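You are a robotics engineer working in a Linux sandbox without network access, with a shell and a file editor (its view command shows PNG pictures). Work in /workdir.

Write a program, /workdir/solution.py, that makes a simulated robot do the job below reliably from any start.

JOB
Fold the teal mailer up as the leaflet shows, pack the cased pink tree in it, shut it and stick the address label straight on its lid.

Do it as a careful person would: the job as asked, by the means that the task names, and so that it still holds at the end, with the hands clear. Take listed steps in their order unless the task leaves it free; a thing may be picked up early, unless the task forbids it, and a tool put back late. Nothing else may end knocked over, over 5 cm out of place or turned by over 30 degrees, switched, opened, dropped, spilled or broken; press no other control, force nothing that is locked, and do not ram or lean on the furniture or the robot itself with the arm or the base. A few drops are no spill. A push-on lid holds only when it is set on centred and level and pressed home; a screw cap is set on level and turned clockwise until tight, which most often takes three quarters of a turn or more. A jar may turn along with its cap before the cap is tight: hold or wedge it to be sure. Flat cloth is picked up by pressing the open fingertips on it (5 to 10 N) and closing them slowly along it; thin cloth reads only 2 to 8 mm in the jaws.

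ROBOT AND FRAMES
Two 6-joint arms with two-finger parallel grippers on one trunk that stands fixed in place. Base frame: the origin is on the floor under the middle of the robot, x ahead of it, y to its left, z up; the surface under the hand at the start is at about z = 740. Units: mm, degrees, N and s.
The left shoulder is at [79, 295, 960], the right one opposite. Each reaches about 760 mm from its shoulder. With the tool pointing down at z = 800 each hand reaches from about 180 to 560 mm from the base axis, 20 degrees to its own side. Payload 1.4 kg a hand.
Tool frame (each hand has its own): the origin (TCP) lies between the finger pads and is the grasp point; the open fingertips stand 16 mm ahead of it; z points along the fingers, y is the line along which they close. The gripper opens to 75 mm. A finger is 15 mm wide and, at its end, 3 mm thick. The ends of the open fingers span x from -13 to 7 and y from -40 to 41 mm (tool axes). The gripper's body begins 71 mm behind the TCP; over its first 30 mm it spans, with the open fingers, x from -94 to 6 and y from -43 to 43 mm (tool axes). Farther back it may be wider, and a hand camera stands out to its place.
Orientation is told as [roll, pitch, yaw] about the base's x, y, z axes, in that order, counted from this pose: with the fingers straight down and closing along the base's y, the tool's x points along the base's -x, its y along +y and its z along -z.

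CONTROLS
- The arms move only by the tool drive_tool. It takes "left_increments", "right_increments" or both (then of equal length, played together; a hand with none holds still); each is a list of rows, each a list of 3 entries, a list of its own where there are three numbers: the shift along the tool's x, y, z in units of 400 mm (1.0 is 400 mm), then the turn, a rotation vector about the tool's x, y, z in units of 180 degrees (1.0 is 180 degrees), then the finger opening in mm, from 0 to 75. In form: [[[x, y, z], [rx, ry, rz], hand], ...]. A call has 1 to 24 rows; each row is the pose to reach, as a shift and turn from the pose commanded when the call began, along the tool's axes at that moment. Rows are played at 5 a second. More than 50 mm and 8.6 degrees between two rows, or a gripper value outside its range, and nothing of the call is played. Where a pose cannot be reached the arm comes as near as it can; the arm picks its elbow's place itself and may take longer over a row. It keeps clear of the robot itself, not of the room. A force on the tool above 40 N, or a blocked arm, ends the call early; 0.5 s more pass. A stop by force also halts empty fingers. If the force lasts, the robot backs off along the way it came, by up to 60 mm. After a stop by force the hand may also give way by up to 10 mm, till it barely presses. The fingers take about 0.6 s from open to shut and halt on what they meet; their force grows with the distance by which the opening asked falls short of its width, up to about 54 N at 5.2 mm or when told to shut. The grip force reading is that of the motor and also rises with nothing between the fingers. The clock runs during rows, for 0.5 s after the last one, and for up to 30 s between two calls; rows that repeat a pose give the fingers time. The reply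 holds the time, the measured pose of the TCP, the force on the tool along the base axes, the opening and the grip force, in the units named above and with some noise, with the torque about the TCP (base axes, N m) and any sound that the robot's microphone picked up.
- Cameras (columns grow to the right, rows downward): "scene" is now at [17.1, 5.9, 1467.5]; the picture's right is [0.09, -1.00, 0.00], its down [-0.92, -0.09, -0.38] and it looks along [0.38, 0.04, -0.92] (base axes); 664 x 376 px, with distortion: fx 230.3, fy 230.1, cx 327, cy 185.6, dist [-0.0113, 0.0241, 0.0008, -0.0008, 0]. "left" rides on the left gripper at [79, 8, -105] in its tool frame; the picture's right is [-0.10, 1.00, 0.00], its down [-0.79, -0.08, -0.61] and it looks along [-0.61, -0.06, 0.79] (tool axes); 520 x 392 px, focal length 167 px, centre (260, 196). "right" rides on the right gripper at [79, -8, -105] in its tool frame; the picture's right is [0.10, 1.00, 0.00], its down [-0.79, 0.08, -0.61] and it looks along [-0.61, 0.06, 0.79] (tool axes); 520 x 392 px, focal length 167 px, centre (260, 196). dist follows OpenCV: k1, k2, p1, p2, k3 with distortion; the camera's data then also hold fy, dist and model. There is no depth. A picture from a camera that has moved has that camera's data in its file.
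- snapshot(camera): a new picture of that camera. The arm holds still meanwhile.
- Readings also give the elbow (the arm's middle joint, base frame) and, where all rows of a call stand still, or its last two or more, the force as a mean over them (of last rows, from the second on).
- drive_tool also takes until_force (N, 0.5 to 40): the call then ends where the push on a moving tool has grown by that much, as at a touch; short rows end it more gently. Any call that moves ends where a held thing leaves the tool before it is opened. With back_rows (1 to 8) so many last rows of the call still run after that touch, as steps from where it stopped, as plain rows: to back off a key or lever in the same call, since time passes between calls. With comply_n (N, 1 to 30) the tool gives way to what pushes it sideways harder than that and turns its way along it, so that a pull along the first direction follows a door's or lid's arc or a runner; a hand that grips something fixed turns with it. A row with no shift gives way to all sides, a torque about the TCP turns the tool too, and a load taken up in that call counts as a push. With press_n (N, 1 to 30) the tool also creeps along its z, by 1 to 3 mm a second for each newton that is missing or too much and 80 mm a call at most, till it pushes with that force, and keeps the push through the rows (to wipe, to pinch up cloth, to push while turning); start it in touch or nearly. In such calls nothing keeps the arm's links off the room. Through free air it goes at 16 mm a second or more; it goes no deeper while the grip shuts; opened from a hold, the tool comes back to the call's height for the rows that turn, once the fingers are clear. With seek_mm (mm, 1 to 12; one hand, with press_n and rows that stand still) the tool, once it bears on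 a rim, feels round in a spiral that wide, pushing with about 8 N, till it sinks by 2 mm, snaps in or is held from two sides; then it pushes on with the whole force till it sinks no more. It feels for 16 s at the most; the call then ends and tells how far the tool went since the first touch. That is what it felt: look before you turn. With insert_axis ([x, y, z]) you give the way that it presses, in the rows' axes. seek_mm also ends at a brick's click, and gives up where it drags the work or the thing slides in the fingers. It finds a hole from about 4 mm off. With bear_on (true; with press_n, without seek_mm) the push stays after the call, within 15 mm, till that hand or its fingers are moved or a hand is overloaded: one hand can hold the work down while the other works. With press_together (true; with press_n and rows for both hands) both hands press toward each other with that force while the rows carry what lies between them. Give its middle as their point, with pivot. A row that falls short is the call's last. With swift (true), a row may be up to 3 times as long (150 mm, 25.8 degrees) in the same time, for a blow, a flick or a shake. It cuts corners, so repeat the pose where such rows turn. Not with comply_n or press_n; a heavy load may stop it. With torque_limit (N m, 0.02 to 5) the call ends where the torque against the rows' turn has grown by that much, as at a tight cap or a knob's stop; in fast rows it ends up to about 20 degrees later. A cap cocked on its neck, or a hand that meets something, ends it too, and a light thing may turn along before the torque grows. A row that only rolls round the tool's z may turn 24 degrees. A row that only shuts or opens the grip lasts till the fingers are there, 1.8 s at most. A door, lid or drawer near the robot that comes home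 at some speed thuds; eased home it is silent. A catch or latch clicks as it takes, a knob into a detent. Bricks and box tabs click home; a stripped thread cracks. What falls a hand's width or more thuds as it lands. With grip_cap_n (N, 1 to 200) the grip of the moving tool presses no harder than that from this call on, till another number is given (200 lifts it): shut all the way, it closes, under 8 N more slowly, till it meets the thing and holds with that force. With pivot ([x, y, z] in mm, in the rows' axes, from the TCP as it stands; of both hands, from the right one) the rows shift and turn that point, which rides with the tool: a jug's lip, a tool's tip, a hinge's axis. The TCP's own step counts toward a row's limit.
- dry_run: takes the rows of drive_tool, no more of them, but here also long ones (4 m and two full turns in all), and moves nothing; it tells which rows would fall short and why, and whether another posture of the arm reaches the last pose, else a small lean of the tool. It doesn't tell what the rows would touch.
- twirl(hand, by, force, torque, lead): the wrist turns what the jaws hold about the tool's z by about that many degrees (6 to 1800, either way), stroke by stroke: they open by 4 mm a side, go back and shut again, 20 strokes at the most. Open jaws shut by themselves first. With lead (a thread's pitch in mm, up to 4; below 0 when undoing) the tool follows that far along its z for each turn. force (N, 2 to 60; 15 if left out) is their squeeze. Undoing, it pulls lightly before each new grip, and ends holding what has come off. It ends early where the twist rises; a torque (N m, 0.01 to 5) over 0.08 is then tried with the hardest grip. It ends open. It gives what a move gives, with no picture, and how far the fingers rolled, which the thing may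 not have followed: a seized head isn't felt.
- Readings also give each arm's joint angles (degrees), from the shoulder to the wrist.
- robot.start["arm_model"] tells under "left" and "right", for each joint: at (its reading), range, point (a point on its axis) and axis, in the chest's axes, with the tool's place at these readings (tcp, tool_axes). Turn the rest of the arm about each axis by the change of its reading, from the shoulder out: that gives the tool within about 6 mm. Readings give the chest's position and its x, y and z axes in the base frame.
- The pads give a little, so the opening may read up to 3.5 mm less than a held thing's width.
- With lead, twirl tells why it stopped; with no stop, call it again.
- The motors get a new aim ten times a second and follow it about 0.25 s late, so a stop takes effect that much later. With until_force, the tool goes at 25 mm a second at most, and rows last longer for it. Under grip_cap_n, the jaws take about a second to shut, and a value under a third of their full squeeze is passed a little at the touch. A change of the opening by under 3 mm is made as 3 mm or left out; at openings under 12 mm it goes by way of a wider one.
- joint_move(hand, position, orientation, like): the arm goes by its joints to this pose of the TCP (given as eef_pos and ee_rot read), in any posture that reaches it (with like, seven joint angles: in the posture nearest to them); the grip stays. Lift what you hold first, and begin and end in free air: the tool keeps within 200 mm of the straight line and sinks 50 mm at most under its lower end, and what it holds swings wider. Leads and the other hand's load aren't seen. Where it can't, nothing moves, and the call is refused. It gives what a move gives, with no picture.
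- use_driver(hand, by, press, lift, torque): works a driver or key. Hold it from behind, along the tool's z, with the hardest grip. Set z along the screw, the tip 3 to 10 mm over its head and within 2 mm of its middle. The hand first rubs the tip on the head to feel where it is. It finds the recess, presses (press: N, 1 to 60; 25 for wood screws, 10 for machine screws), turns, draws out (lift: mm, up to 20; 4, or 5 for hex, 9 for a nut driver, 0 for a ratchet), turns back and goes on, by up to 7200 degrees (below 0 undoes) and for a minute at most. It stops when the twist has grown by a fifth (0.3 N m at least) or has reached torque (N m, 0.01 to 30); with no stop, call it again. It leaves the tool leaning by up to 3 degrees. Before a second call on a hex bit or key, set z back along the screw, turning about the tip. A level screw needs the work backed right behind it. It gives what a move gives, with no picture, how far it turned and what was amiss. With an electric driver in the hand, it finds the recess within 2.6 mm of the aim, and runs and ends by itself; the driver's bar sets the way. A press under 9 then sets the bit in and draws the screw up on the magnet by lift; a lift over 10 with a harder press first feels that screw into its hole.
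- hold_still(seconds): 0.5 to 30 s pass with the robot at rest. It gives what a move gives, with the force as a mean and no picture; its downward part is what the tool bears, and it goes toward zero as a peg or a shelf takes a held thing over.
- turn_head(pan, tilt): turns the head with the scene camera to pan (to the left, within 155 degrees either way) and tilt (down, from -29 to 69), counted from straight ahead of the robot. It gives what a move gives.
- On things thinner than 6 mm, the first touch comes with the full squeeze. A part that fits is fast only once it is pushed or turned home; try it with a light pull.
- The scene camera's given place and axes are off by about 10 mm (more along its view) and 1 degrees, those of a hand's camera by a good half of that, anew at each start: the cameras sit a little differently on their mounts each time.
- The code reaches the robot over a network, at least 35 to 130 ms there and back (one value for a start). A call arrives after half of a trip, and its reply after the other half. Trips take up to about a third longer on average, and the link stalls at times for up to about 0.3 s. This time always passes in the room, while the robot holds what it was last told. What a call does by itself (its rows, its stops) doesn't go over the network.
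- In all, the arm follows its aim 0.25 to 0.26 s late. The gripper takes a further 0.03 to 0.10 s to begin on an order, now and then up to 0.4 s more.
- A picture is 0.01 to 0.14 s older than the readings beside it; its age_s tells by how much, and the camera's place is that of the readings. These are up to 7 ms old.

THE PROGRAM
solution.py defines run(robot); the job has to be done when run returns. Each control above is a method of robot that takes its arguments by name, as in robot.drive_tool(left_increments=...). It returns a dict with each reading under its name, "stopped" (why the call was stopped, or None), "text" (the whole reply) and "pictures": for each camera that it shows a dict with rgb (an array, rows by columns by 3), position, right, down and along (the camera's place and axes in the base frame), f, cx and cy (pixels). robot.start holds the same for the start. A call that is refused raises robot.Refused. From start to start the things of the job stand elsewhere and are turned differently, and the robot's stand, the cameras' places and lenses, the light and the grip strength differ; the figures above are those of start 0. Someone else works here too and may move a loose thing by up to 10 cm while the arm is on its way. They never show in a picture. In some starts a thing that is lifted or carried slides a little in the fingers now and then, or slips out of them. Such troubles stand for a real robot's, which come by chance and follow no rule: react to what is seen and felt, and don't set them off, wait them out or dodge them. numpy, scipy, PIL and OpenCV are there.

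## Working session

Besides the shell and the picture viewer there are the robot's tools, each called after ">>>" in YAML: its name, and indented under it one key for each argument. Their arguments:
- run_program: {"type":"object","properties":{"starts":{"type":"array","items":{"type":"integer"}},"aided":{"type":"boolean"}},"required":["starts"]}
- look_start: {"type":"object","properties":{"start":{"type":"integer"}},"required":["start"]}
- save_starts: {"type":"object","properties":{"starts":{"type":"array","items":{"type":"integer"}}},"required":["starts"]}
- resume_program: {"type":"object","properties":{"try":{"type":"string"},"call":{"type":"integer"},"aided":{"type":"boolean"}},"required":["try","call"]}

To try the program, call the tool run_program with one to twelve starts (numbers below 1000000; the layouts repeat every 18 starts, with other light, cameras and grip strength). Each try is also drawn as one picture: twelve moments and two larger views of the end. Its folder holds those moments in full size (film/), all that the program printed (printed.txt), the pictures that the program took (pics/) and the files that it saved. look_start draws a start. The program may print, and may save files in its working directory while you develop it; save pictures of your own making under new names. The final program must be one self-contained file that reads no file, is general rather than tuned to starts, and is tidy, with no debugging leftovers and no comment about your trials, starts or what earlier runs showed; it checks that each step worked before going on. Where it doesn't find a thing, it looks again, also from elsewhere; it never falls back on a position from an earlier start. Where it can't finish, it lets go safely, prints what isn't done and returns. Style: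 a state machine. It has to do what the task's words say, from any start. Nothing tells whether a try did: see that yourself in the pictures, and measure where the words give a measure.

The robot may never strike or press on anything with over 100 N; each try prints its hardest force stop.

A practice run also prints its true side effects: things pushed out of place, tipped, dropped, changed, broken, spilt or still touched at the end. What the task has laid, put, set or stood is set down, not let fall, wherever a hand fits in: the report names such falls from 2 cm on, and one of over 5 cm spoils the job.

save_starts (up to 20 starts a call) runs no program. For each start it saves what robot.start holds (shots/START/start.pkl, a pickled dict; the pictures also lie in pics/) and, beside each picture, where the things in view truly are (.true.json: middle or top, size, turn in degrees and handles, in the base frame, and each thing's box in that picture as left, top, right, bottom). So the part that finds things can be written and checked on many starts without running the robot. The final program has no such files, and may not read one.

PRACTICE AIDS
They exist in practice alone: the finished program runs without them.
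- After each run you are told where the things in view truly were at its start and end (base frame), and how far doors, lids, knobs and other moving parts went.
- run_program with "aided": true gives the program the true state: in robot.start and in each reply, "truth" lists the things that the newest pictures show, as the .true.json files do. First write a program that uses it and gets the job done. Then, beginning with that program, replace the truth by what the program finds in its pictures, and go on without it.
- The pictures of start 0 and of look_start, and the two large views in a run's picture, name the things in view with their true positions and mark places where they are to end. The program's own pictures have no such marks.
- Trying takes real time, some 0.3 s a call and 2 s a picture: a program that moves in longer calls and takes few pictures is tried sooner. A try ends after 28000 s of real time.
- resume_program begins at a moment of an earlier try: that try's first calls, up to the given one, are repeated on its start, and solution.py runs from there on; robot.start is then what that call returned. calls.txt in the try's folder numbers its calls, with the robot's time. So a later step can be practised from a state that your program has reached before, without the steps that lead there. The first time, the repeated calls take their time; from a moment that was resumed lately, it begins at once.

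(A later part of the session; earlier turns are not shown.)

```bash
cd /workdir; cat src/a_geom.py src/b_mailer.py src/e_body.py
```

```text
import numpy as np
from scipy.spatial.transform import Rotation

# ---------------------------------------------------------------------------
# Poses: 4 x 4 matrices in mm and degrees; every function takes stacks of them
# ---------------------------------------------------------------------------

TABLE = 740.0
DOWN = np.diag([-1.0, 1.0, -1.0, 1.0])


def vec(*parts):
    return np.stack(np.broadcast_arrays(*parts), -1).astype(float)


def norm(v):
    return np.linalg.norm(v, axis=-1)


def unit(v):
    return v / np.maximum(norm(v), 1e-9)[..., None]


def sind(a):
    return np.sin(np.radians(a))


def cosd(a):
    return np.cos(np.radians(a))


def atand(y, x):
    return np.degrees(np.arctan2(y, x))


def wrap(a, period=360):
    return (a + period / 2) % period - period / 2


def shift(*p):
    p = np.asarray(p[0], float) if len(p) == 1 else vec(*p)
    M = np.tile(np.eye(4), p.shape[:-1] + (1, 1))
    M[..., :3, 3] = p
    return M


def spin(*v):
    """Turn by a rotation vector."""
    v = np.asarray(v[0], float) if len(v) == 1 else vec(*v)
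    M = shift(0 * v)
    if v.size:
        M[..., :3, :3] = Rotation.from_rotvec(np.radians(v).reshape(-1, 3)).as_matrix().reshape(v.shape + (3,))
    return M


def rotvec(M):
    v = Rotation.from_matrix(M[..., :3, :3].reshape(-1, 3, 3)).as_rotvec(degrees=True)
    return v.reshape(M.shape[:-2] + (3,))


def nudge(d, about=(0, 0, 0)):
    """Shift by d[:3] and turn by d[3:6] about a point."""
    return shift(d[..., :3] + about) @ spin(d[..., 3:6]) @ shift(-np.asarray(about, float))


def inv(M):
    return np.linalg.inv(M)


def apply(M, p):
    return np.einsum('...ij,...j->...i', M[..., :3, :3], np.asarray(p, float)) + M[..., :3, 3]


def carry(M, points):
    """Every point by every pose."""
    return points @ np.swapaxes(M[..., :3, :3], -1, -2) + M[..., None, :3, 3]


def blend(A, B, t):
    t = np.asarray(t, float)[..., None]
    return shift(t * (B[:3, 3] - A[:3, 3])) @ A @ spin(t * rotvec(inv(A) @ B))


def on_table(x, y, yaw):
    return shift(x, y, TABLE) @ spin(0, 0, yaw)


def spot(M):
    """x, y and yaw of a pose."""
    return vec(M[..., 0, 3], M[..., 1, 3], atand(M[..., 1, 0], M[..., 0, 0]))


# ---------------------------------------------------------------------------
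# The arms
# ---------------------------------------------------------------------------

SIDE = {'left': 1, 'right': -1}
HAND = {1: 'left', -1: 'right'}
OTHER = {'left': 'right', 'right': 'left'}
Q_MIN = np.array([-148, -88, 2, -88, 2, -118.0])
Q_MAX = np.array([173, 118, 175, 88, 178, 118.0])
STIFFNESS = np.array([75, 75, 77, 10.5, 10.8, 10.5])     # N m / rad of the motors
FLEX = np.array([0, 0.05, 0.06, 0.15, 0.3, 0.1])        # degrees / N m behind the encoders
FRICTION = np.array([0.08, 0.25, 0.18, 0.1, 0.12, 0.1])  # degrees that a joint trails
MASSES = [(1.2, (0, 0, 140)), (1.0, (130, 0, 50)), (0.45, (20, 0, -50)), (0.4, (0, 0, -30)),
          (0.55, (-35, 0, -75))]
UPPER_ARM, FOREARM, FOREARM_RISE = 264.0, np.hypot(245, 60), atand(60, 245)
WRIST_CENTRE = np.array([-44, 0, -166.3])


def shoulder(hand):
    return np.array([60, 300 * SIDE[hand], 960.0])


def links(hand, q):
    """Frames of the upper arm, the forearm, the two wrist links and the tool."""
    s, q = SIDE[hand], np.moveaxis(q, -1, 0)
    upper = shift(shoulder(hand)) @ spin(0, 0, -s * q[0]) @ shift(20, 0, 0) @ spin(0, q[1], 0)
    fore = upper @ shift(0, 0, UPPER_ARM) @ spin(0, q[2] - 90, 0)
    wrist = fore @ shift(245, 0, 60) @ spin(0, q[3] - 90, 0)
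    yoke = wrist @ shift(0, 0, -74) @ spin(s * (q[4] - 90), 0, 0)
    return upper, fore, wrist, yoke, yoke @ spin(0, 0, s * q[5]) @ DOWN @ shift(-WRIST_CENTRE)


def forward(hand, q):
    return links(hand, q)[-1]


def inverse(hand, M):
    """Joint angles for a tool pose; far outside their range where there are none."""
    w = apply(M, WRIST_CENTRE) - shoulder(hand)
    heading = atand(w[..., 1], w[..., 0])
    R = spin(0, 0, -heading) @ M @ DOWN
    pitch, twist = atand(R[..., 0, 2], R[..., 2, 2]), atand(R[..., 1, 0], R[..., 1, 1])
    roll = -np.degrees(np.arcsin(np.clip(R[..., 1, 2], -1, 1)))
    out, up = norm(w[..., :2]) - 20 + 74 * sind(pitch), w[..., 2] + 74 * cosd(pitch)
    span = np.hypot(out, up)
    k = (UPPER_ARM ** 2 + span ** 2 - FOREARM ** 2) / (2 * UPPER_ARM * span)
    lift = atand(out, up) - np.degrees(np.arccos(np.clip(k, -1, 1)))
    droop = FOREARM_RISE - atand(up - UPPER_ARM * cosd(lift), out - UPPER_ARM * sind(lift))
    elbow = droop - lift + 90 - 500 * np.maximum(k - 1, 0)
    s = SIDE[hand]
    return vec(-s * heading, lift, elbow, pitch - droop + 90, 90 + s * roll, s * twist)


def joint_margin(q):
    """Degrees to the nearest joint limit; a stretched elbow counts as one."""
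    stretch = (q[..., 2] - FOREARM_RISE - 12) / 2
    return np.minimum(np.minimum(q - Q_MIN, Q_MAX - q).min(-1), stretch)


def levers(hand, q, point, count=6):
    """Metres that a point moves per radian of each joint."""
    s = SIDE[hand]
    F = links(hand, q)
    axes = [np.array([0, 0, -s]), F[0][..., :3, 1], F[1][..., :3, 1], F[2][..., :3, 1],
            s * F[3][..., :3, 0], s * F[3][..., :3, 2]]
    origins = [shoulder(hand)] + [F[i][..., :3, 3] for i in (0, 1, 2, 3, 3)]
    return np.stack([np.cross(a, point - o) * (i < count) / 1000
                     for i, (a, o) in enumerate(zip(axes, origins))], -2)


def weight_torque(hand, q):
    return sum(9.81 * mass * levers(hand, q, apply(F, centre), i + 2)[..., 2]
               for i, (F, (mass, centre)) in enumerate(zip(links(hand, q), MASSES)))


# Points of the tool: the middle of the shut fingertips, their corner on the camera's side, and the pads' middle.
TIP, HEEL, PAD = np.array([-1, 0, 16.0]), np.array([5, 0, 16.0]), np.array([-5, 0, 0.0])


def posed(point, yaw=0, pitch=0, roll=0, at=TIP):
    """Tool pose with its point `at` on `point`. Unturned, the fingers point down and close along y
    with the camera toward -x; pitch leans the hand toward +x and roll toward -y."""
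    return shift(point) @ spin(0, 0, yaw) @ spin(roll, 0, 0) @ spin(0, pitch, 0) @ DOWN @ shift(-at)


FINGER_BALLS = np.array([(x, y, z, r) for z, y, r, xs in (
    (13, 0, 3.5, (3, -5)), (5, 0, 4.5, (2, -7, -14)), (-6, 1, 6, (1, -10, -21)),
    (-19, 3, 8, (0, -14, -27)), (-34, 6, 10, (-2, -20, -37)), (-52, 11, 13, (-4, -24, -44, -64)))
    for x in xs], float)
BODY_BALLS = np.array(
    [(x, y, -74, 15) for x in (-6, -31, -56, -81) for y in (-31, -10, 10, 31)]
    + [(-82, 0, -93, 17)] + [(-44, 0, z, 33) for z in (-105, -135, -165)]
    + [(x, 0, -113, 13) for x in (0, 20, 40, 60)] + [(86, 0, -114, 25)], float)
ARM_BALLS = [np.array([(0, 0, z, 48) for z in (50, 100, 155, 210, 264)], float),
             np.array([(x, 0, 57, 42) for x in (10, 60, 110, 160, 205)], float),
             np.array([(5, 0, -8, 48), (45, 0, -74, 35), (78, 0, -74, 35)], float)]
FINGERS = 2 * len(FINGER_BALLS)


RADII = np.concatenate([FINGER_BALLS, FINGER_BALLS, BODY_BALLS, *ARM_BALLS])[:, 3]
HAND_BALLS = FINGERS + len(BODY_BALLS)


def hand_balls(M, gap):
    fingers = [carry(M @ shift(0, s * np.asarray(gap) / 2, 0), FINGER_BALLS[:, :3] * (1, s, 1)) for s in (1, -1)]
    return np.concatenate([*fingers, carry(M, BODY_BALLS[:, :3])], -2)


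def arm_balls(hand, q, gap):
    """Centres and radii of balls that cover an arm, the fingers first."""
    F = links(hand, q)
    return np.concatenate([hand_balls(F[-1], gap)] + [carry(M, b[:, :3]) for M, b in zip(F, ARM_BALLS)], -2), RADII
import cv2
from a_geom import *

# ---------------------------------------------------------------------------
# The mailer. Its frame lies on the table under the middle of its bottom, x toward the lid.
# ---------------------------------------------------------------------------

CARD, WALL = 2.6, 60.5   # thickness of the card, height of a finished side


class Panel:
    """A flat piece of card that turns about a crease on its parent; angles count from flat."""

    def __init__(self, name, parent, pivot, axis, outline, holes=()):
        self.name, self.parent = name, parent
        self.pivot, self.axis = np.array([*pivot, CARD / 2]), np.array([*axis, 0.0])
        self.rings = [np.array(ring, float) for ring in (outline, *holes)]
        hull = cv2.convexHull(self.rings[0].astype(np.float32))[:, 0].astype(float)
        step = unit(np.roll(hull, -1, 0) - hull)
        normal = np.c_[step[:, 1], -step[:, 0]]
        self.sides = np.c_[normal, 0 * hull[:, 0], -(normal * hull).sum(1)]
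        self.planes = np.vstack([(0, 0, 1, -CARD), (0, 0, -1, 0), self.sides])
        self.corners = np.c_[hull, np.full(len(hull), CARD / 2)]


def cut_blank():
    def both(half):
        return half + [(x, -y) for x, y in half[::-1]]

    def arc(x, y, r, angles):
        return [(x + r * cosd(a), y + r * sind(a)) for a in angles]

    slots = [[(a * 18.6, b * 78.2), (a * 43.3, b * 78.2), (a * 43.3, b * 82.9), (a * 18.6, b * 82.9)]
             for a in (1, -1) for b in (1, -1)]
    notch, round_end = arc(-116.6, 0, 11, (15, 40, 65, 90)), arc(265.5, 54, 17, (90, 67, 45, 22, 0))
    panels = [
        Panel('bottom', None, (0, 0), (0, 0), both([(-59, 88), (59, 88)]), slots),
        Panel('front', 'bottom', (-59, 0), (0, 1), both(notch + [(-116.6, 84.7), (-59, 84.7)])),
        Panel('back', 'bottom', (59, 0), (0, -1), both([(59, 84.7), (117, 84.7)])),
        Panel('lid', 'back', (117, 0), (0, -1), both([(117, 76.5), (231.5, 76.5)])),
        Panel('tuck', 'lid', (231.5, 0), (0, -1), both([(231.5, 71)] + round_end))]
    ear = [(61.9, 84.7), (61.9, 134), (65.5, 138.1), (98, 138.1), (107.8, 123), (111.8, 112), (114.5, 84.7)]
    wing = [(119, 76.5), (121.7, 87.5), (126.3, 95), (131.5, 100.8), (168, 124.9), (207.6, 124.7), (224.6, 76.5)]
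    for side, s in SIDE.items():
        for name, parent, crease, outline in (
                ('front ear', 'front', 84.7, [(-x, y) for x, y in ear]),
                ('back ear', 'back', 84.7, ear),
                ('outer', 'bottom', 88.2, [(-59.2, 88), (-59.2, 145.5), (59.2, 145.5), (59.2, 88)]),
                ('top', f'{side} outer', 146.1, [(-55.3, 145.5), (-55.3, 152.5), (55.3, 152.5), (55.3, 145.5)]),
                ('inner', f'{side} top', 153, [(-55.3, 152.5), (-52.5, 208.5), (52.5, 208.5), (55.3, 152.5)]),
                ('wing', 'lid', 76.5, wing)):
            panels.append(Panel(f'{side} {name}', parent, (0, s * crease), (s, 0),
                                [(x, s * y) for x, y in outline]))
    return panels


PANELS = cut_blank()
INDEX = {panel.name: i for i, panel in enumerate(PANELS)}
RIDES_ON = np.eye(len(PANELS), dtype=bool)
for _i, _panel in enumerate(PANELS[1:], 1):
    RIDES_ON[_i] |= RIDES_ON[INDEX[_panel.parent]]


def folded(folds):
    """Poses of all panels, each from its place in the flat blank, for these crease angles."""
    own = (shift([p.pivot for p in PANELS]) @ spin(np.array([p.axis for p in PANELS]) * folds[:, None])
           @ shift([-p.pivot for p in PANELS]))
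    for i, panel in enumerate(PANELS[1:], 1):
        own[i] = own[INDEX[panel.parent]] @ own[i]
    return own


def card_distance(frames, points):
    """Distance from points to each panel, the panels first."""
    result = []
    for panel, M in zip(PANELS, inv(frames)):
        local = apply(M, points)
        beside = (local @ panel.sides[:, :3].T + panel.sides[:, 3]).max(-1)
        above = abs(local[..., 2] - CARD / 2) - CARD / 2
        result.append(np.hypot(np.maximum(beside, 0), np.maximum(above, 0)))
    return np.array(result)


def rim_samples(step=3.0):
    """Points along the rims of the panels, with their outward normals, panels and rings."""
    rows = []
    for i, panel in enumerate(PANELS):
        for r, ring in enumerate(panel.rings):
            ends = np.roll(ring, -1, 0)
            outward = np.sign((ring[:, 0] * ends[:, 1] - ring[:, 1] * ends[:, 0]).sum()) * (-1 if r else 1)
            for a, b in zip(ring, ends):
                length, t = norm(b - a), unit(b - a)
                count = max(1, int((length - 2) / step))
                for d in (np.arange(count) + 0.5) / count * max(length - 2, 0) + min(1, length / 2):
                    rows.append((*(a + t * d), 0, outward * t[1], -outward * t[0], 0, i, r))
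    rows = np.array(rows)
    return rows[:, :3], rows[:, 3:6], rows[:, 6].astype(int), rows[:, 7] > 0


RIM, RIM_NORMAL, RIM_PANEL, RIM_IN_SLOT = rim_samples()
from scipy.sparse import csgraph, csr_array
from scipy.spatial.distance import cdist
from dd_room import *

# ---------------------------------------------------------------------------
# Moving the arms to true poses, and looking
# ---------------------------------------------------------------------------


class Trouble(Exception):
    """A step has not gone as it should."""


class Slip(Trouble):
    """What a hand held has left it."""


class Stroke:
    """Poses for a tool to pass, with its opening and the force that its point `at` exerts at each."""

    def __init__(self, poses, gap=None, force=(0, 0, 0), at=None):
        self.poses, self.at = np.reshape(poses, (-1, 4, 4)), at
        self.gaps = None if gap is None else np.broadcast_to(gap, len(self.poses))
        self.forces = np.broadcast_to(force, (len(self.poses), 3))


class Arm:
    def __init__(self, hand, start):
        self.hand, self.gap, self.held = hand, 75.0, np.zeros((0, 4))
        self.read(start)
        self.adopt()
        self.given_mount = inv(self.measured) @ View(start['pictures'][hand]).given
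        self.mount = self.given_mount

    def read(self, reply):
        R = Rotation.from_euler('xyz', reply[f'{self.hand}_ee_rot'], degrees=True)
        self.measured = shift(reply[f'{self.hand}_eef_pos']) @ spin(R.as_rotvec(degrees=True)) @ DOWN
        self.q = inverse(self.hand, self.measured)
        self.opening = reply[f'{self.hand}_finger_gap']

    def adopt(self):
        """Take the measured pose as the commanded one."""
        self.command, self.goal = self.measured, self.q
        self.force, self.contact, self.lead = np.zeros(3), TIP, np.zeros(6)

    @property
    def load(self):
        """Torques of the motors beyond the arm's weight."""
        return STIFFNESS * np.radians(inverse(self.hand, self.command) - self.q)

    def lead_rows(self, goals):
        """How far each joint's command has to be ahead of it, against friction."""
        leads = []
        for step in np.diff(np.vstack([self.goal, goals]), axis=0):
            moving = abs(step) > 0.02
            self.lead = np.where(moving, np.clip(self.lead + 2 * step, -FRICTION, FRICTION), self.lead)
            leads.append(self.lead)
        return np.array(leads)


def loaded(hand, q, contact, force):
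    """The joint commands with which a point of the tool exerts a force while the arm stands at q."""
    torques = (levers(hand, q, apply(forward(hand, q), contact)) @ force[..., None])[..., 0]
    return q + torques * (FLEX + np.degrees(1 / STIFFNESS))


def plate_distance(points):
    return (points @ PLATE[:, :3].T + PLATE[:, 3]).max(-1)


def ball_distance(points, centres, radii):
    flat = points.reshape(-1, 3)
    parts = np.array_split(flat, 1 + len(flat) * len(radii) // 10 ** 6)
    return np.concatenate([(cdist(part, centres) - radii).min(1) for part in parts]).reshape(points.shape[:-1])


def row_count(A, B, pace, turn):
    return int(np.ceil(max(norm(B[:3, 3] - A[:3, 3]) / pace, norm(rotvec(inv(A) @ B)) / turn, 1e-6)))


class Body:
    """The robot together with what is believed about it and the mailer."""

    def __init__(self, robot):
        self.robot, self.belief, self.room = robot, Belief(), None
        self.arms = {hand: Arm(hand, robot.start) for hand in SIDE}
        self.random = np.random.default_rng(0)

    def call(self, control, **arguments):
        try:
            reply = getattr(self.robot, control)(**arguments)
        except self.robot.Refused as refusal:
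            raise Trouble(f'{control} was refused: {refusal}')
        if 'time_s' in reply:
            for arm in self.arms.values():
                arm.read(reply)
        return reply

    def tool(self, hand):
        arm = self.arms[hand]
        return self.belief.tool(hand, arm.q, arm.load)

    def aim(self, hand):
        return self.belief.tool(hand, self.arms[hand].goal)

    def balls_at(self, hand, q, gap, load=0):
        """Balls that cover an arm and what it holds."""
        (centres, radii), held = self.belief.balls(hand, q, gap, load), self.arms[hand].held
        return np.concatenate([centres, carry(self.belief.tool(hand, q, load), held[:, :3])], -2), np.r_[radii, held[:, 3]]

    def balls(self, hand):
        arm = self.arms[hand]
        return self.balls_at(hand, arm.q, max(arm.opening, 0), arm.load)

    def wait(self, seconds):
        for part in np.diff(np.linspace(0, seconds, int(np.ceil(seconds / 30)) + 1)):
            self.call('hold_still', seconds=float(part))

    def play(self, tracks, rest=0, **options):
        """Play rows of (joint goals, openings, forces) for one hand or both; returns the replies' text."""
        commands, gaps = {}, {}
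        for hand, (goals, openings, forces) in tracks.items():
            arm = self.arms[hand]
            q = loaded(hand, goals, arm.contact, forces) + arm.lead_rows(goals)
            commands[hand] = np.concatenate([[arm.command], forward(hand, np.clip(q, Q_MIN + 1, Q_MAX - 1))])
            gaps[hand] = np.clip(openings, 0, 75)
            arm.goal, arm.gap, arm.force = goals[-1], gaps[hand][-1], forces[-1]
        rows = []
        for i in range(len(goals)):
            count = max(row_count(C[i], C[i + 1], 48, 8.4) for C in commands.values())
            rows += [{hand: (blend(C[i], C[i + 1], (k + 1) / count), gaps[hand][i]) for hand, C in commands.items()}
                     for k in range(count)]
        rows += rest * rows[-1:]
        text = ''
        for first in range(0, len(rows), 24):
            chunk = rows[first:first + 24]
            for hand in tracks:
                steps = inv(self.arms[hand].command) @ np.array([row[hand][0] for row in chunk])
                options[f'{hand}_increments'] = [
                    [(step[:3, 3] / 400).tolist(), (rotvec(step) / 180).tolist(), float(row[hand][1])]
                    for step, row in zip(steps, chunk)]
            reply = self.call('drive_tool', **options)
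            text += reply['text']
            if reply['stopped'] or 'out of reach' in reply['text']:
                for hand in tracks:
                    self.arms[hand].adopt()
                reason = reply['stopped'] or 'out of reach'
                raise (Slip if 'left the tool' in reason else Trouble)(f'a move ended early: {reason}')
            for hand in tracks:
                self.arms[hand].command = chunk[-1][hand][0]
        return text

    def move(self, strokes, pace=20, turn=5, rest=0, **options):
        """Move the tools along straight lines through the poses of their strokes."""
        keys = {}
        for hand, stroke in strokes.items():
            arm = self.arms[hand]
            arm.contact = arm.contact if stroke.at is None else stroke.at
            gaps = np.full(len(stroke.poses), arm.gap) if stroke.gaps is None else stroke.gaps
            keys[hand] = (np.concatenate([[self.aim(hand)], stroke.poses]), np.r_[arm.gap, gaps],
                          np.vstack([arm.force, stroke.forces]))
        parts = {hand: [] for hand in keys}
        for i in range(len(stroke.poses)):
            count = max(max(row_count(poses[i], poses[i + 1], pace, turn), int(norm(forces[i + 1] - forces[i]) / 5))
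                        for poses, _, forces in keys.values())
            t = np.arange(1, count + 1) / count
            for hand, (poses, gaps, forces) in keys.items():
                goals = self.belief.joints(hand, blend(poses[i], poses[i + 1], t))
                if joint_margin(goals).min() < -6:
                    raise Trouble(f'the {hand} hand cannot follow its path')
                parts[hand].append((goals, gaps[i] + t * (gaps[i + 1] - gaps[i]),
                                    forces[i] + t[:, None] * (forces[i + 1] - forces[i])))
        return self.play({hand: [np.concatenate(p) for p in zip(*parts[hand])] for hand in parts}, rest, **options)

    def go(self, hand, poses, gap=None, force=(0, 0, 0), at=None, **options):
        return self.move({hand: Stroke(poses, gap, force, at)}, **options)

    def grip(self, hand, gap, rest=3, **options):
        arm = self.arms[hand]
        return self.play({hand: (arm.goal[None], np.array([gap]), arm.force[None])}, rest, **options)

    def settle(self, hand, pose=None, within=0.8):
        """In free air, trim the command until the fingertips are where they should be."""
        arm = self.arms[hand]
        if pose is not None:
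            self.go(hand, pose, rest=1)
        for _ in range(4):
            if norm(apply(arm.measured, TIP) - apply(forward(hand, arm.goal), TIP)) < within:
                return
            miss = arm.goal - arm.q
            arm.lead = np.clip(arm.lead + miss + 0.5 * FRICTION * np.sign(miss) * (abs(miss) > 0.08), -1.2, 1.2)
            self.grip(hand, arm.gap, rest=1)

    def distances(self, centres, others):
        """Distances of points from the room, the plate and the other arm's balls."""
        room = self.room.distance(centres) if self.room else centres[..., 2] - TABLE
        return room, plate_distance(centres), ball_distance(centres, *others) - 10

    def clearance(self, hand, q, gap):
        """Distances of an arm at the readings q from the mailer, the room, the plate and the other arm."""
        centres, radii = self.balls_at(hand, q, gap)
        card = card_distance(self.belief.box @ folded(self.belief.folds), centres).min(0)
        return (np.stack([card, *self.distances(centres, self.balls(OTHER[hand]))], -2) - radii).min(-1)

    def free_way(self, hand, start, end, gap):
        """Joint angles that lead through free air from one posture to another, by a road map whose roads are
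        checked as they are needed. Near its ends the way may be about as tight as they are."""
        ends = np.array([start, end])
        tight, tools = np.minimum(self.clearance(hand, ends, gap), 25), self.belief.tool(hand, ends)
        marks = np.array([TIP, WRIST_CENTRE])

        def lack(q):
            away = norm(carry(self.belief.tool(hand, q), marks)[:, None] - carry(tools, marks)).mean(-1)
            needed = np.minimum((tight + away[..., None] / 8).min(1) - 3, 22)
            return np.maximum((needed - self.clearance(hand, q, gap)).max(1), -joint_margin(q))

        def road(a, b):
            return np.linspace(a, b, int(abs(b - a).max() / 1.5) + 2)[1:]

        height, lean = grid((15, 40, 90, 150, 220), (0, 0.5, 1)).T[..., None]
        above = shift(0, 0, (1 - lean) * height) @ tools @ shift(0, 0, -lean * height)
        nodes = np.vstack([ends, self.belief.joints(hand, above).reshape(-1, 6)])
        for allowed in (0, 0, 0, 3, 6, 12):
            nodes = nodes[(lack(nodes) <= allowed) | (np.arange(len(nodes)) < 2)]
            lengths, checked = cdist(*2 * [nodes * (1, 1, 1, 0.6, 0.6, 0.4)]) ** 1.2 + 8, set()
            for _ in range(60):
                before, chain = csgraph.dijkstra(lengths, indices=1, return_predecessors=True)[1], [0]
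                while chain[-1] not in (1, -9999):
                    chain.append(before[chain[-1]])
                if chain[-1] != 1:
                    break
                for a, b in zip(chain, chain[1:]):
                    if (a, b) not in checked and lack(road(nodes[a], nodes[b])).max() > allowed:
                        lengths[a, b] = lengths[b, a] = 0
                        break
                    checked.add((a, b))
                else:
                    return np.vstack([road(nodes[a], nodes[b]) for a, b in zip(chain, chain[1:])])
            first, second = nodes[self.random.integers(len(nodes), size=(2, 90))]
            seeds = np.vstack([np.repeat(ends, 25, 0), first + self.random.random((90, 1)) * (second - first)])
            steps = self.random.normal((0, -0.4, -0.4, 0, 0, 0), 1, seeds.shape) * self.random.uniform(2, 20, (140, 1))
            nodes = np.vstack([nodes, seeds + steps])
        raise Trouble(f'no free way for the {hand} hand')

    def travel(self, hand, pose, gap=None):
        """Take a hand through free air to a pose."""
        arm = self.arms[hand]
        gap = arm.gap if gap is None else gap
        start, end = arm.goal, self.belief.joints(hand, pose)
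        if joint_margin(end) < 0:
            raise Trouble(f'the {hand} hand cannot reach its place')
        if gap < arm.gap - 3:
            self.grip(hand, gap, rest=2)
        q = self.free_way(hand, start, end, arm.opening if len(arm.held) else arm.gap)
        tools = forward(hand, np.vstack([start, q]))
        effort = np.cumsum(np.maximum(norm(np.diff(tools[:, :3, 3], axis=0)) / 36,
                                      norm(rotvec(inv(tools[:-1]) @ tools[1:])) / 8))
        marks = np.linspace(0, effort[-1], int(effort[-1]) + 2)[1:]
        q = vec(*[np.interp(marks, np.r_[0, effort], column) for column in np.vstack([start, q]).T])
        self.play({hand: (q, np.full(len(q), arm.gap), np.zeros((len(q), 3)))}, rest=1)
        if gap != arm.gap:
            self.grip(hand, gap, rest=2)

    def snapshot(self, camera):
        return View(self.call('snapshot', camera=camera)['pictures'][camera])

    def camera(self, name, view, x=None):
        """The true pose of the camera that took a picture just now."""
        if name == 'scene':
            return self.belief.scene(view.given, x)
        arm = self.arms[name]
        return self.belief.tool(name, inverse(name, view.given @ inv(arm.given_mount)), arm.load, x) @ arm.mount

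    def fit(self, name, view):
        parts = [self.balls(hand) for hand in SIDE]
        riding = np.concatenate([np.full(len(radii), hand == name) for hand, (_, radii) in zip(SIDE, parts)])
        noise = np.repeat((0.3, 0.03) if name == 'scene' else (0.7, 0.15), 3)
        return self.belief.fit(view, lambda x: self.camera(name, view, x),
                               [np.concatenate(p) for p in zip(*parts)], riding, noise)

    def look(self, name, view=None, guesses=()):
        """Learn from a picture if the mailer fits it. Each guess (crease angles by name) is tried too;
        a poor fit is tried again with more doubt and from other first guesses."""
        view, belief = view or self.snapshot(name), self.belief
        belief.doubt()
        prior, spread, best = belief.x, belief.P, None
        loose = np.r_[belief.BOX, belief.FOLDS]
        for attempt in range(-len(guesses) - 1, 7):
            if attempt >= 0 and best.share > 0.8:
                break
            belief.x, belief.P = prior.copy(), spread.copy()
            if attempt >= 0:
                belief.doubt(3 + 2 * min(attempt, 4))
            if attempt >= 2:
                belief.x[loose] += self.random.multivariate_normal(0 * loose, belief.P[np.ix_(loose, loose)] / 2)
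            if attempt < -1:
                for crease, angle in guesses[attempt + 1].items():
                    belief.expect_fold(crease, angle, 8)
            for _ in range(3):
                fit = self.fit(name, view)
                fit.start, step = (belief.x, belief.P), fit.gain @ fit.change
                if abs(step).max() < 3:
                    break
                belief.x = belief.x + step
            fit.merit = fit.share * fit.agrees.sum() / (1.1 if attempt >= 0 else 1)
            if best is None or fit.merit > best.merit:
                best = fit
        best.good = best.share > 0.55 and best.agrees.sum() > 30
        belief.x, belief.P = best.start if best.good else (prior, spread)
        if best.good:
            belief.accept(best)
        return best
```

```bash
cd /workdir; cat src/f_plan.py src/g_paths.py
```

```text
from e_body import *

# ---------------------------------------------------------------------------
# Choosing how a hand is turned. Paths are written for the mailer's left side, in its
# frame; for the right side they are mirrored.
# ---------------------------------------------------------------------------

MIRROR = {'left': np.eye(4), 'right': np.diag([1.0, -1.0, 1.0, 1.0])}
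SAME_SIDE = {'left': np.arange(len(PANELS)),
             'right': np.array([INDEX[' '.join(OTHER.get(word, word) for word in p.name.split())] for p in PANELS])}
FINGER_DEPTH = np.tile(16 - FINGER_BALLS[:, 2], 2)
ROOM_NEEDED = np.r_[np.interp(FINGER_DEPTH, (3, 11, 22, 68), (-3, -1.5, 0, 4)), np.full(len(BODY_BALLS), 6),
                    np.full(sum(map(len, ARM_BALLS)), 12)]
TIP_CORNERS = np.array([(x, y, 16.0) for x in (-8, 6) for y in (-1.7, 1.7)])
TURNS = np.array([posed((0, 0, 0), yaw, pitch, roll, at=np.zeros(3))
                  for yaw in range(-180, 180, 15) for pitch in range(-60, 61, 10) for roll in range(-60, 61, 10)
                  if np.hypot(pitch, roll) < 66])


def mirrored(side, poses):
    return MIRROR[side] @ poses @ MIRROR[side]


def pressing(newtons):
    return np.array([0.0, 0.0, -newtons])


def creased(folds, **angles):
    folds = folds.copy()
    for name, angle in angles.items():
        folds[INDEX[name.replace('_', ' ')]] = angle
    return folds


def frame_of(name, folds):
    return folded(folds)[INDEX[name]]


def poking(point, direction, turns=TURNS):
    """Poses of a shut hand, turned every way, whose foremost corner touches a point."""
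    corners = carry(turns, TIP_CORNERS)
    depth = corners @ direction
    weight = np.exp(depth - depth.max(-1, keepdims=True))
    middle = (corners * weight[..., None]).sum(-2) / weight.sum(-1, keepdims=True)
    return shift(point - middle - (depth.max(-1) - middle @ direction)[..., None] * direction) @ turns


def crowding(spare):
    return np.exp(-np.maximum(spare, -30) / 3)


class Path:
    """Stages of a move, each with the poses that the tool could take (its ways), its opening and the crease
    angles. The fingers may touch the panels named; the hand also keeps clear of the card in the passing states.
    A snug path may come that much nearer to the card. A free path may change from one way to another."""

    def __init__(self, stages, touching=(), free=False, bias=0.0, contact=TIP, press=0, passing=(), snug=0):
        poses, gaps, folds = zip(*stages)
        self.poses = np.array(np.broadcast_arrays(*poses)).reshape(len(stages), -1, 4, 4)
        self.gaps, self.folds = np.array(gaps, float), np.array(folds)
        self.free, self.contact, self.press, self.passing = free, contact, press, passing
        self.slack, self.cost = np.full((2, *self.poses.shape[:2]), -99.0)
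        needed = (RADII + ROOM_NEEDED)[:HAND_BALLS]
        for i, (poses, gap, folds) in enumerate(zip(self.poses, self.gaps, self.folds)):
            centres = hand_balls(poses, gap)
            ways = np.flatnonzero((centres[..., 2] - needed).min(1) > -3)
            centres = centres[ways]
            card = card_distance(folded(folds), centres) + snug
            card[[INDEX[name] for name in touching], :, :FINGERS] = 99
            spare = np.minimum(card.min(0), centres[..., 2])
            for state in passing:
                spare = np.minimum(spare, card_distance(folded(state), centres).min(0))
            self.slack[i, ways], self.cost[i, ways] = (spare - needed).min(1), crowding(spare - needed).sum(1)
        self.cost += bias
        if not free:
            self.slack[:] = self.slack.min(0)

    def surroundings(self, body, hand, poses, gap):
        """Joint angles, their margins, the arm's balls and their spare room, for poses in the room."""
        q = body.belief.joints(hand, poses)
        margin = joint_margin(q) - 4
        reached = margin > -3
        centres = body.belief.balls(hand, q[reached], gap)[0]
        spare = np.minimum(body.room.obstacles(centres) - np.maximum(ROOM_NEEDED, 5),
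                           plate_distance(centres) - ROOM_NEEDED) - RADII
        if self.press:
            command = loaded(hand, q[reached], TIP, pressing(self.press))
            margin[reached] = np.minimum(margin[reached], joint_margin(command) - 3)
            spare = np.minimum(spare, plate_distance(arm_balls(hand, command, gap)[0]) - RADII - 6)
        return q, margin, reached, centres, spare

    def leeway(self, body, hand, side, boxes):
        """Roughly, how much room the joints and the surroundings leave for each of many poses of the mailer."""
        count = len(self.poses)
        best = np.full((len(boxes), 1), 99.0)
        for i in np.unique(np.rint(np.r_[np.linspace(0, count - 1, 5), 1, self.folds.sum(1).argmax()]).astype(int)):
            ways = np.flatnonzero(self.slack[i] >= 0)
            ways, alive = ways[::1 + len(ways) // 70], best.max(1) > -3
            if not len(ways):
                return np.full(len(boxes), -99.0)
            poses = boxes[alive, None] @ mirrored(side, self.poses[i, ways])
            _, margin, reached, _, spare = self.surroundings(body, hand, poses, self.gaps[i])
            margin[reached] = np.minimum(margin[reached], spare.min(-1, initial=99) / 2)
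            stage = np.full((len(boxes), len(ways)), -99.0)
            stage[alive] = margin
            best = np.minimum(best, stage.max(1, keepdims=True) if self.free else stage)
        return best.max(1)


class Plan:
    """The best way along a path for a hand and a pose of the mailer; its slack is below 0 where it is too tight."""

    def __init__(self, body, hand, side, path, box, others):
        self.hand, self.side, self.path, self.belief = hand, side, path, body.belief
        self.slack, self.cost = -99.0, 1e6
        slack, cost = np.full(path.slack.shape, -99.0), np.full(path.slack.shape, 1e6)
        q = np.zeros(slack.shape + (6,))
        for i, box in enumerate(np.broadcast_to(box, (len(slack), 4, 4))):
            ways = np.flatnonzero((path.slack[i] > -3) & (path.free or slack[:i].min(0, initial=0) > -3))
            q[i, ways], margin, reached, centres, spare = path.surroundings(
                body, hand, box @ mirrored(side, path.poses[i, ways]), path.gaps[i])
            ways, margin = ways[reached], margin[reached]
            if not len(ways):
                return
            other = ball_distance(centres, *(others[i] if isinstance(others, list) else others))
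            spare = np.minimum(spare, other - 10 - RADII - ROOM_NEEDED)
            for state in (path.folds[i], *path.passing):
                card = card_distance(box @ folded(state[SAME_SIDE[side]]), centres[:, HAND_BALLS:]).min(0)
                spare[:, HAND_BALLS:] = np.minimum(spare[:, HAND_BALLS:], card - (RADII + ROOM_NEEDED)[HAND_BALLS:])
            slack[i, ways] = np.minimum(np.minimum(spare.min(1), margin), path.slack[i, ways])
            cost[i, ways] = (path.cost[i, ways] + crowding(spare).sum(1) + crowding(spare.min(1) / 5)
                             + crowding(margin) + 3 * crowding(margin / 2.7) + 30 * (slack[i, ways] < 0))
        self.ways = self.smoothest(cost) if path.free else np.full(len(cost), cost.sum(0).argmin())
        stages = np.arange(len(cost))
        self.local, self.q = mirrored(side, path.poses[stages, self.ways]), q[stages, self.ways]
        self.contact = apply(MIRROR[side], np.broadcast_to(path.contact, (cost.shape[1], 3))[self.ways[-1]])
        self.slack, self.cost = slack[stages, self.ways].min(), cost[stages, self.ways].mean()
        if norm(rotvec(inv(self.local[:-1]) @ self.local[1:])).max() > 45 and path.free:
            self.slack = -99.0

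    def smoothest(self, cost):
        """The cheapest sequence of ways that turns little from stage to stage."""
        kept = np.argsort(cost, 1)[:, :500]
        turns = [self.path.poses[i, ways, :3, :3].reshape(-1, 9) for i, ways in enumerate(kept)]
        total, back = cost[0, kept[0]], []
        for i in range(1, len(cost)):
            angle = np.degrees(np.arccos(np.clip((turns[i] @ turns[i - 1].T - 1) / 2, -1, 1)))
            sums = total + (angle / 12) ** 2 + 1e3 * (angle > 27)
            back.append(sums.argmin(1))
            total = sums.min(1) + cost[i, kept[i]]
        choice = [total.argmin()]
        for link in back[::-1]:
            choice.append(link[choice[-1]])
        return kept[np.arange(len(cost)), choice[::-1]]

    @property
    def poses(self):
        """The poses in the room, for the place where the mailer is now believed to be."""
        return self.belief.box @ self.local

    def balls(self):
        """The arm's balls at each stage."""
        return [self.belief.balls(self.hand, q, gap) for q, gap in zip(self.q, self.path.gaps)]
from f_plan import *

# ---------------------------------------------------------------------------
# The paths that fold the mailer
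# ---------------------------------------------------------------------------

OVERBEND = 138.0   # card keeps about six tenths of a bend, so a wall bent this far stands nearly upright


def finger_corner(side, gap):
    return HEEL + (0, side * 0.52 * gap, 0)


def choices(*options):
    return grid(*options).T


def pinch_path(folds, point, yaw, inner, width, run_up, crease, touching, pitch, stiff):
    """One finger presses `run_up` short of a point of a crease, the other takes the edge `width` beyond it.
    The hand rolls over and the edge rises with it, while the pressing finger slides into the crease; it must
    not get there first. `inner` is the side of the tool that the pressing finger is on. A stiff crease that
    is still flat wants the whole fingertip against the edge, so a small pitch."""
    def stage(roll, height, short, slack=0):
        gap = (width * cosd(rest) + short + slack - 3) / 1.04
        place = shift(np.add(point, (0, 0, height + 2.5 * sind(roll))))
        pose = place @ posed(apply(spin(0, 0, yaw), (0, inner * short, 0)), yaw, pitch,
                             -inner * roll, finger_corner(inner, gap))
        return pose, gap, creased(folds, **{crease: max(roll, 0) + rest})

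    rest = folds[INDEX[crease]]
    shorts = np.linspace(run_up - 1, 0, int((run_up - 1) / 3.2) + 1)
    start = np.linspace(-2.5, 19.5, 12)
    return Path([stage(-2.5, height, run_up, 7) for height in (40, 6, 0)]
                + [stage(roll, 0, shorts[i * len(shorts) // len(start)]) for i, roll in enumerate(start)]
                + [stage(roll, 0, 0, -4) for roll in np.linspace(21.5, 47, 4)],
                touching, bias=-pitch * (0.15 if stiff and rest < 4 else 0.01),
                contact=finger_corner(inner, width), press=16)


PITCHES = (-1, -5, -10, -17, -25, -35)


def front_pinch(folds):
    along, pitch = choices((-40, 30, 70), PITCHES)
    return pinch_path(folds, vec(-59, along, CARD), -90, 1, 57.6, 16, 'front',
                      ('bottom', 'front', 'left front ear', 'right front ear'), pitch, True)


def back_pinch(folds):
    """The outer finger stands in the notch between an ear and a wing."""
    return pinch_path(folds, (61.9, 105, CARD), -86, -1, 50.8, 14, 'back',
                      ('left outer', 'bottom', 'back', 'left back ear', 'left wing'), np.array(PITCHES), True)


def side_pinch(folds):
    return pinch_path(folds, (-10, 153, CARD), 0, -1, 55.5, 8, 'left inner', ('left outer', 'left top', 'left inner'),
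                      np.array(PITCHES), False)


def front_roll(folds):
    """The hand takes the raised front wall and turns with it."""
    def stage(wall, depth, gap, lead=0, back_off=0):
        state = creased(folds, front=wall)
        hold = posed(vec(-59 - depth, along, CARD / 2), -90, pitch, 90 - lead) @ shift(0, 0, -back_off)
        return frame_of('front', state) @ hold, gap, state

    along, pitch = choices((-50, -25, 25, 50, 70), (5, -5, -15, -25, -35, -45))
    rest = folds[INDEX['front']]
    lead = np.clip(75 - rest, 0, 36)
    return Path([stage(rest, 44, 30, lead, 30), stage(rest, 44, 30, lead)]
                + [stage(a, 38, 3) for a in np.linspace(rest + lead, OVERBEND, 8)]
                + [stage(a, 38, 3) for a in np.linspace(OVERBEND, 86, 5)[1:]] + [stage(86, 38, 30, 0, 45)],
                ('front', 'left front ear', 'right front ear'))


def back_roll(folds, last=OVERBEND):
    """The hand takes a wing and carries the lid round the back wall's crease, so that the lid stays straight."""
    pitch, bend = choices(np.arange(-15, -80, -5), (0, 12, 25))

    def stage(angle, back_off, gap):
        state = creased(folds, back=angle)
        wing = nudge(vec(0, 0, 0, bend * np.clip((90 - angle) / 60, 0, 1), 0, 0), (0, 76.5, CARD / 2))
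        hold = posed((186, 100, CARD / 2), -90, pitch, -90) @ shift(0, 0, -back_off)
        return frame_of('lid', state) @ wing @ hold, gap, state

    rest = folds[INDEX['back']]
    crease = apply(inv(stage(90, 0, 3)[0]), (59, 85, 59))
    return Path([stage(rest, 50, 36), stage(rest, 0, 36)]
                + [stage(a, 0, 3) for a in np.linspace(rest, last, 12)]
                + [stage(a, 0, 3) for a in np.linspace(last, 0.62 * last, 6)[1:]] + [stage(0.62 * last, 50, 36)],
                ('left wing', 'lid', 'tuck'), bias=bend / 10, contact=crease)


def ear_poke(folds, wall):
    """A fingertip pushes an ear round its crease."""
    name = f'left {wall} ear'

    def stage(angle, away):
        state = creased(folds, **{name: angle})
        M = frame_of(name, state)
        return poking(apply(M, (73 if wall == 'back' else -73, 124, -away)), M[:3, 2]), 0, state

    rest = folds[INDEX[name]]
    return Path([stage(rest, 14)] + [stage(a, 0) for a in np.linspace(rest, OVERBEND, 8)], free=True)


def wall_poke(folds, wall):
    """A fingertip pushes the front or back wall upright."""
    def stage(angle, away):
        state = creased(folds, **{wall: angle})
        M = frame_of(wall, state)
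        return poking(apply(M, (102 if wall == 'back' else -102, 70, -away)), M[:3, 2]), 0, state

    rest = folds[INDEX[wall]]
    return Path([stage(rest, 16), stage(rest, 0), stage(92, 0)])


SIDE_PANELS = ('left outer', 'left top', 'left inner', 'left front ear', 'left back ear')


def top_roll(folds):
    """The side's narrow top bends only if it is clamped. One finger slides under the inner wall as far as the
    top's crease; the hand bends that crease over, and then raises the side."""
    along, pitch = choices((-45, -30, -15, 0), (-3, -10, -20))

    def slide(y, z, gap):
        return posed(vec(along, y, z), 0, pitch, -58, finger_corner(1, gap)), gap, folds

    def clamp(outer, top, gap=3, back_off=0):
        state = creased(folds, left_outer=outer, left_top=top, left_inner=0)
        hold = posed(vec(along, 146.6 + back_off, CARD / 2), 0, pitch, -90, HEEL)
        return frame_of('left top', state) @ hold, gap, state

    return Path([slide(228, 16, 34), slide(212, 5, 34), slide(185, 4, 30), slide(162, 3.5, 16), slide(147, 3.5, 9)]
                + [clamp(*angles) for angles in ((3, 29), (3, 50), (2, 72), (1, 94), (0, 113), (3, 92), (15, 76),
                                                 (30, 70), (45, 68), (60, 68), (34, 68))]
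                + [clamp(34, 68, 24, 70)], SIDE_PANELS, snug=6)


def side_close(folds):
    """The open hand straddles the side, and its outer finger brings the outer wall upright. The hand leans out
    to get its inner finger over the inner wall, which that finger takes round and down to the slots."""
    along, pitch = choices((-8, -25), (-10, -20, -30, -40))

    def stage(outer, lean=0, gap=75, height=-12, bend=None):
        state = creased(folds, left_outer=outer, **({'left_top': 90, 'left_inner': bend} if bend else {}))
        point = vec(along, 89.5 + 58 * cosd(outer), 1.3 + 58 * sind(outer) + height)
        return posed(point, 0, pitch, -lean, finger_corner(1, gap)), gap, state

    rest = folds[INDEX['left outer']]
    clear = shift(0, 8, 0)
    return Path([(clear @ stage(rest, height=height)[0], 75, folds) for height in (80, -7)]
                + [stage(rest + t * (90 - rest), height=-7 - 5 * t) for t in np.linspace(0, 1, 5)] + [stage(90, 22), stage(90, 42), stage(90, 42, 48)]
                + [stage(90, *rest) for rest in ((20, 46, -12, 1), (0, 46, -14, 20), (0, 39, -27, 42), (0, 29, -36, 60),
                                                 (0, 18, -40, 76), (0, 9, -40, 90))], SIDE_PANELS, snug=4)


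def hold_path(folds, points, touching, press=15, lean=52, count=1, passing=()):
    """The shut fingers come down on one of the points and stay there for `count` stages."""
    turns = TURNS[TURNS[:, 2, 2] < -cosd(lean)][::3]
    poses = np.concatenate([poking(np.array(point), np.array([0, 0, -1.0]), turns) for point in points])
    return Path([(shift(0, 0, 12) @ poses, 0, folds)] + count * [(poses, 0, folds)], touching, press=press,
                passing=passing)


def handle_path(folds, count=1):
    """The hand takes the upright front wall from above and keeps it for `count` stages."""
    along, flip, pitch = choices((-50, 30, 55, -30), (1, -1), (-40, -25, -10, 5, 20))
    hold = frame_of('front', folds) @ posed(vec(-93, along, CARD / 2), -90 * flip, pitch, 90 * flip)
    return Path([(hold @ shift(0, 0, -40), 26, folds), (hold, 26, folds)] + (count - 1) * [(hold, 3, folds)],
                ('front', 'left front ear', 'right front ear'), bias=abs(pitch + 10) / 40)


def case_path(folds, origin, target, touching=()):
    """The hand comes down on the tree's case, and sets it down elsewhere. Its pitch stays as it is;
    a roll that it needs for reach goes, since the case settles between the pads."""
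    flip, pitch, roll, turn = choices((0, 180), np.arange(-40, 41, 10), (0, -12, 12, -24, 24), (0, 180))
    take = origin @ posed((0, 0, 25), flip, pitch, roll, at=PAD)
    put = target @ posed((0, 0, 25), flip + turn, pitch, at=PAD)
    return Path([(take @ shift(0, 0, -70), 75, folds), (take, 75, folds), (put, 66, folds),
                 (shift(0, 0, 75) @ put, 66, folds)], touching, bias=abs(pitch) / 20 + abs(roll) / 3)
```

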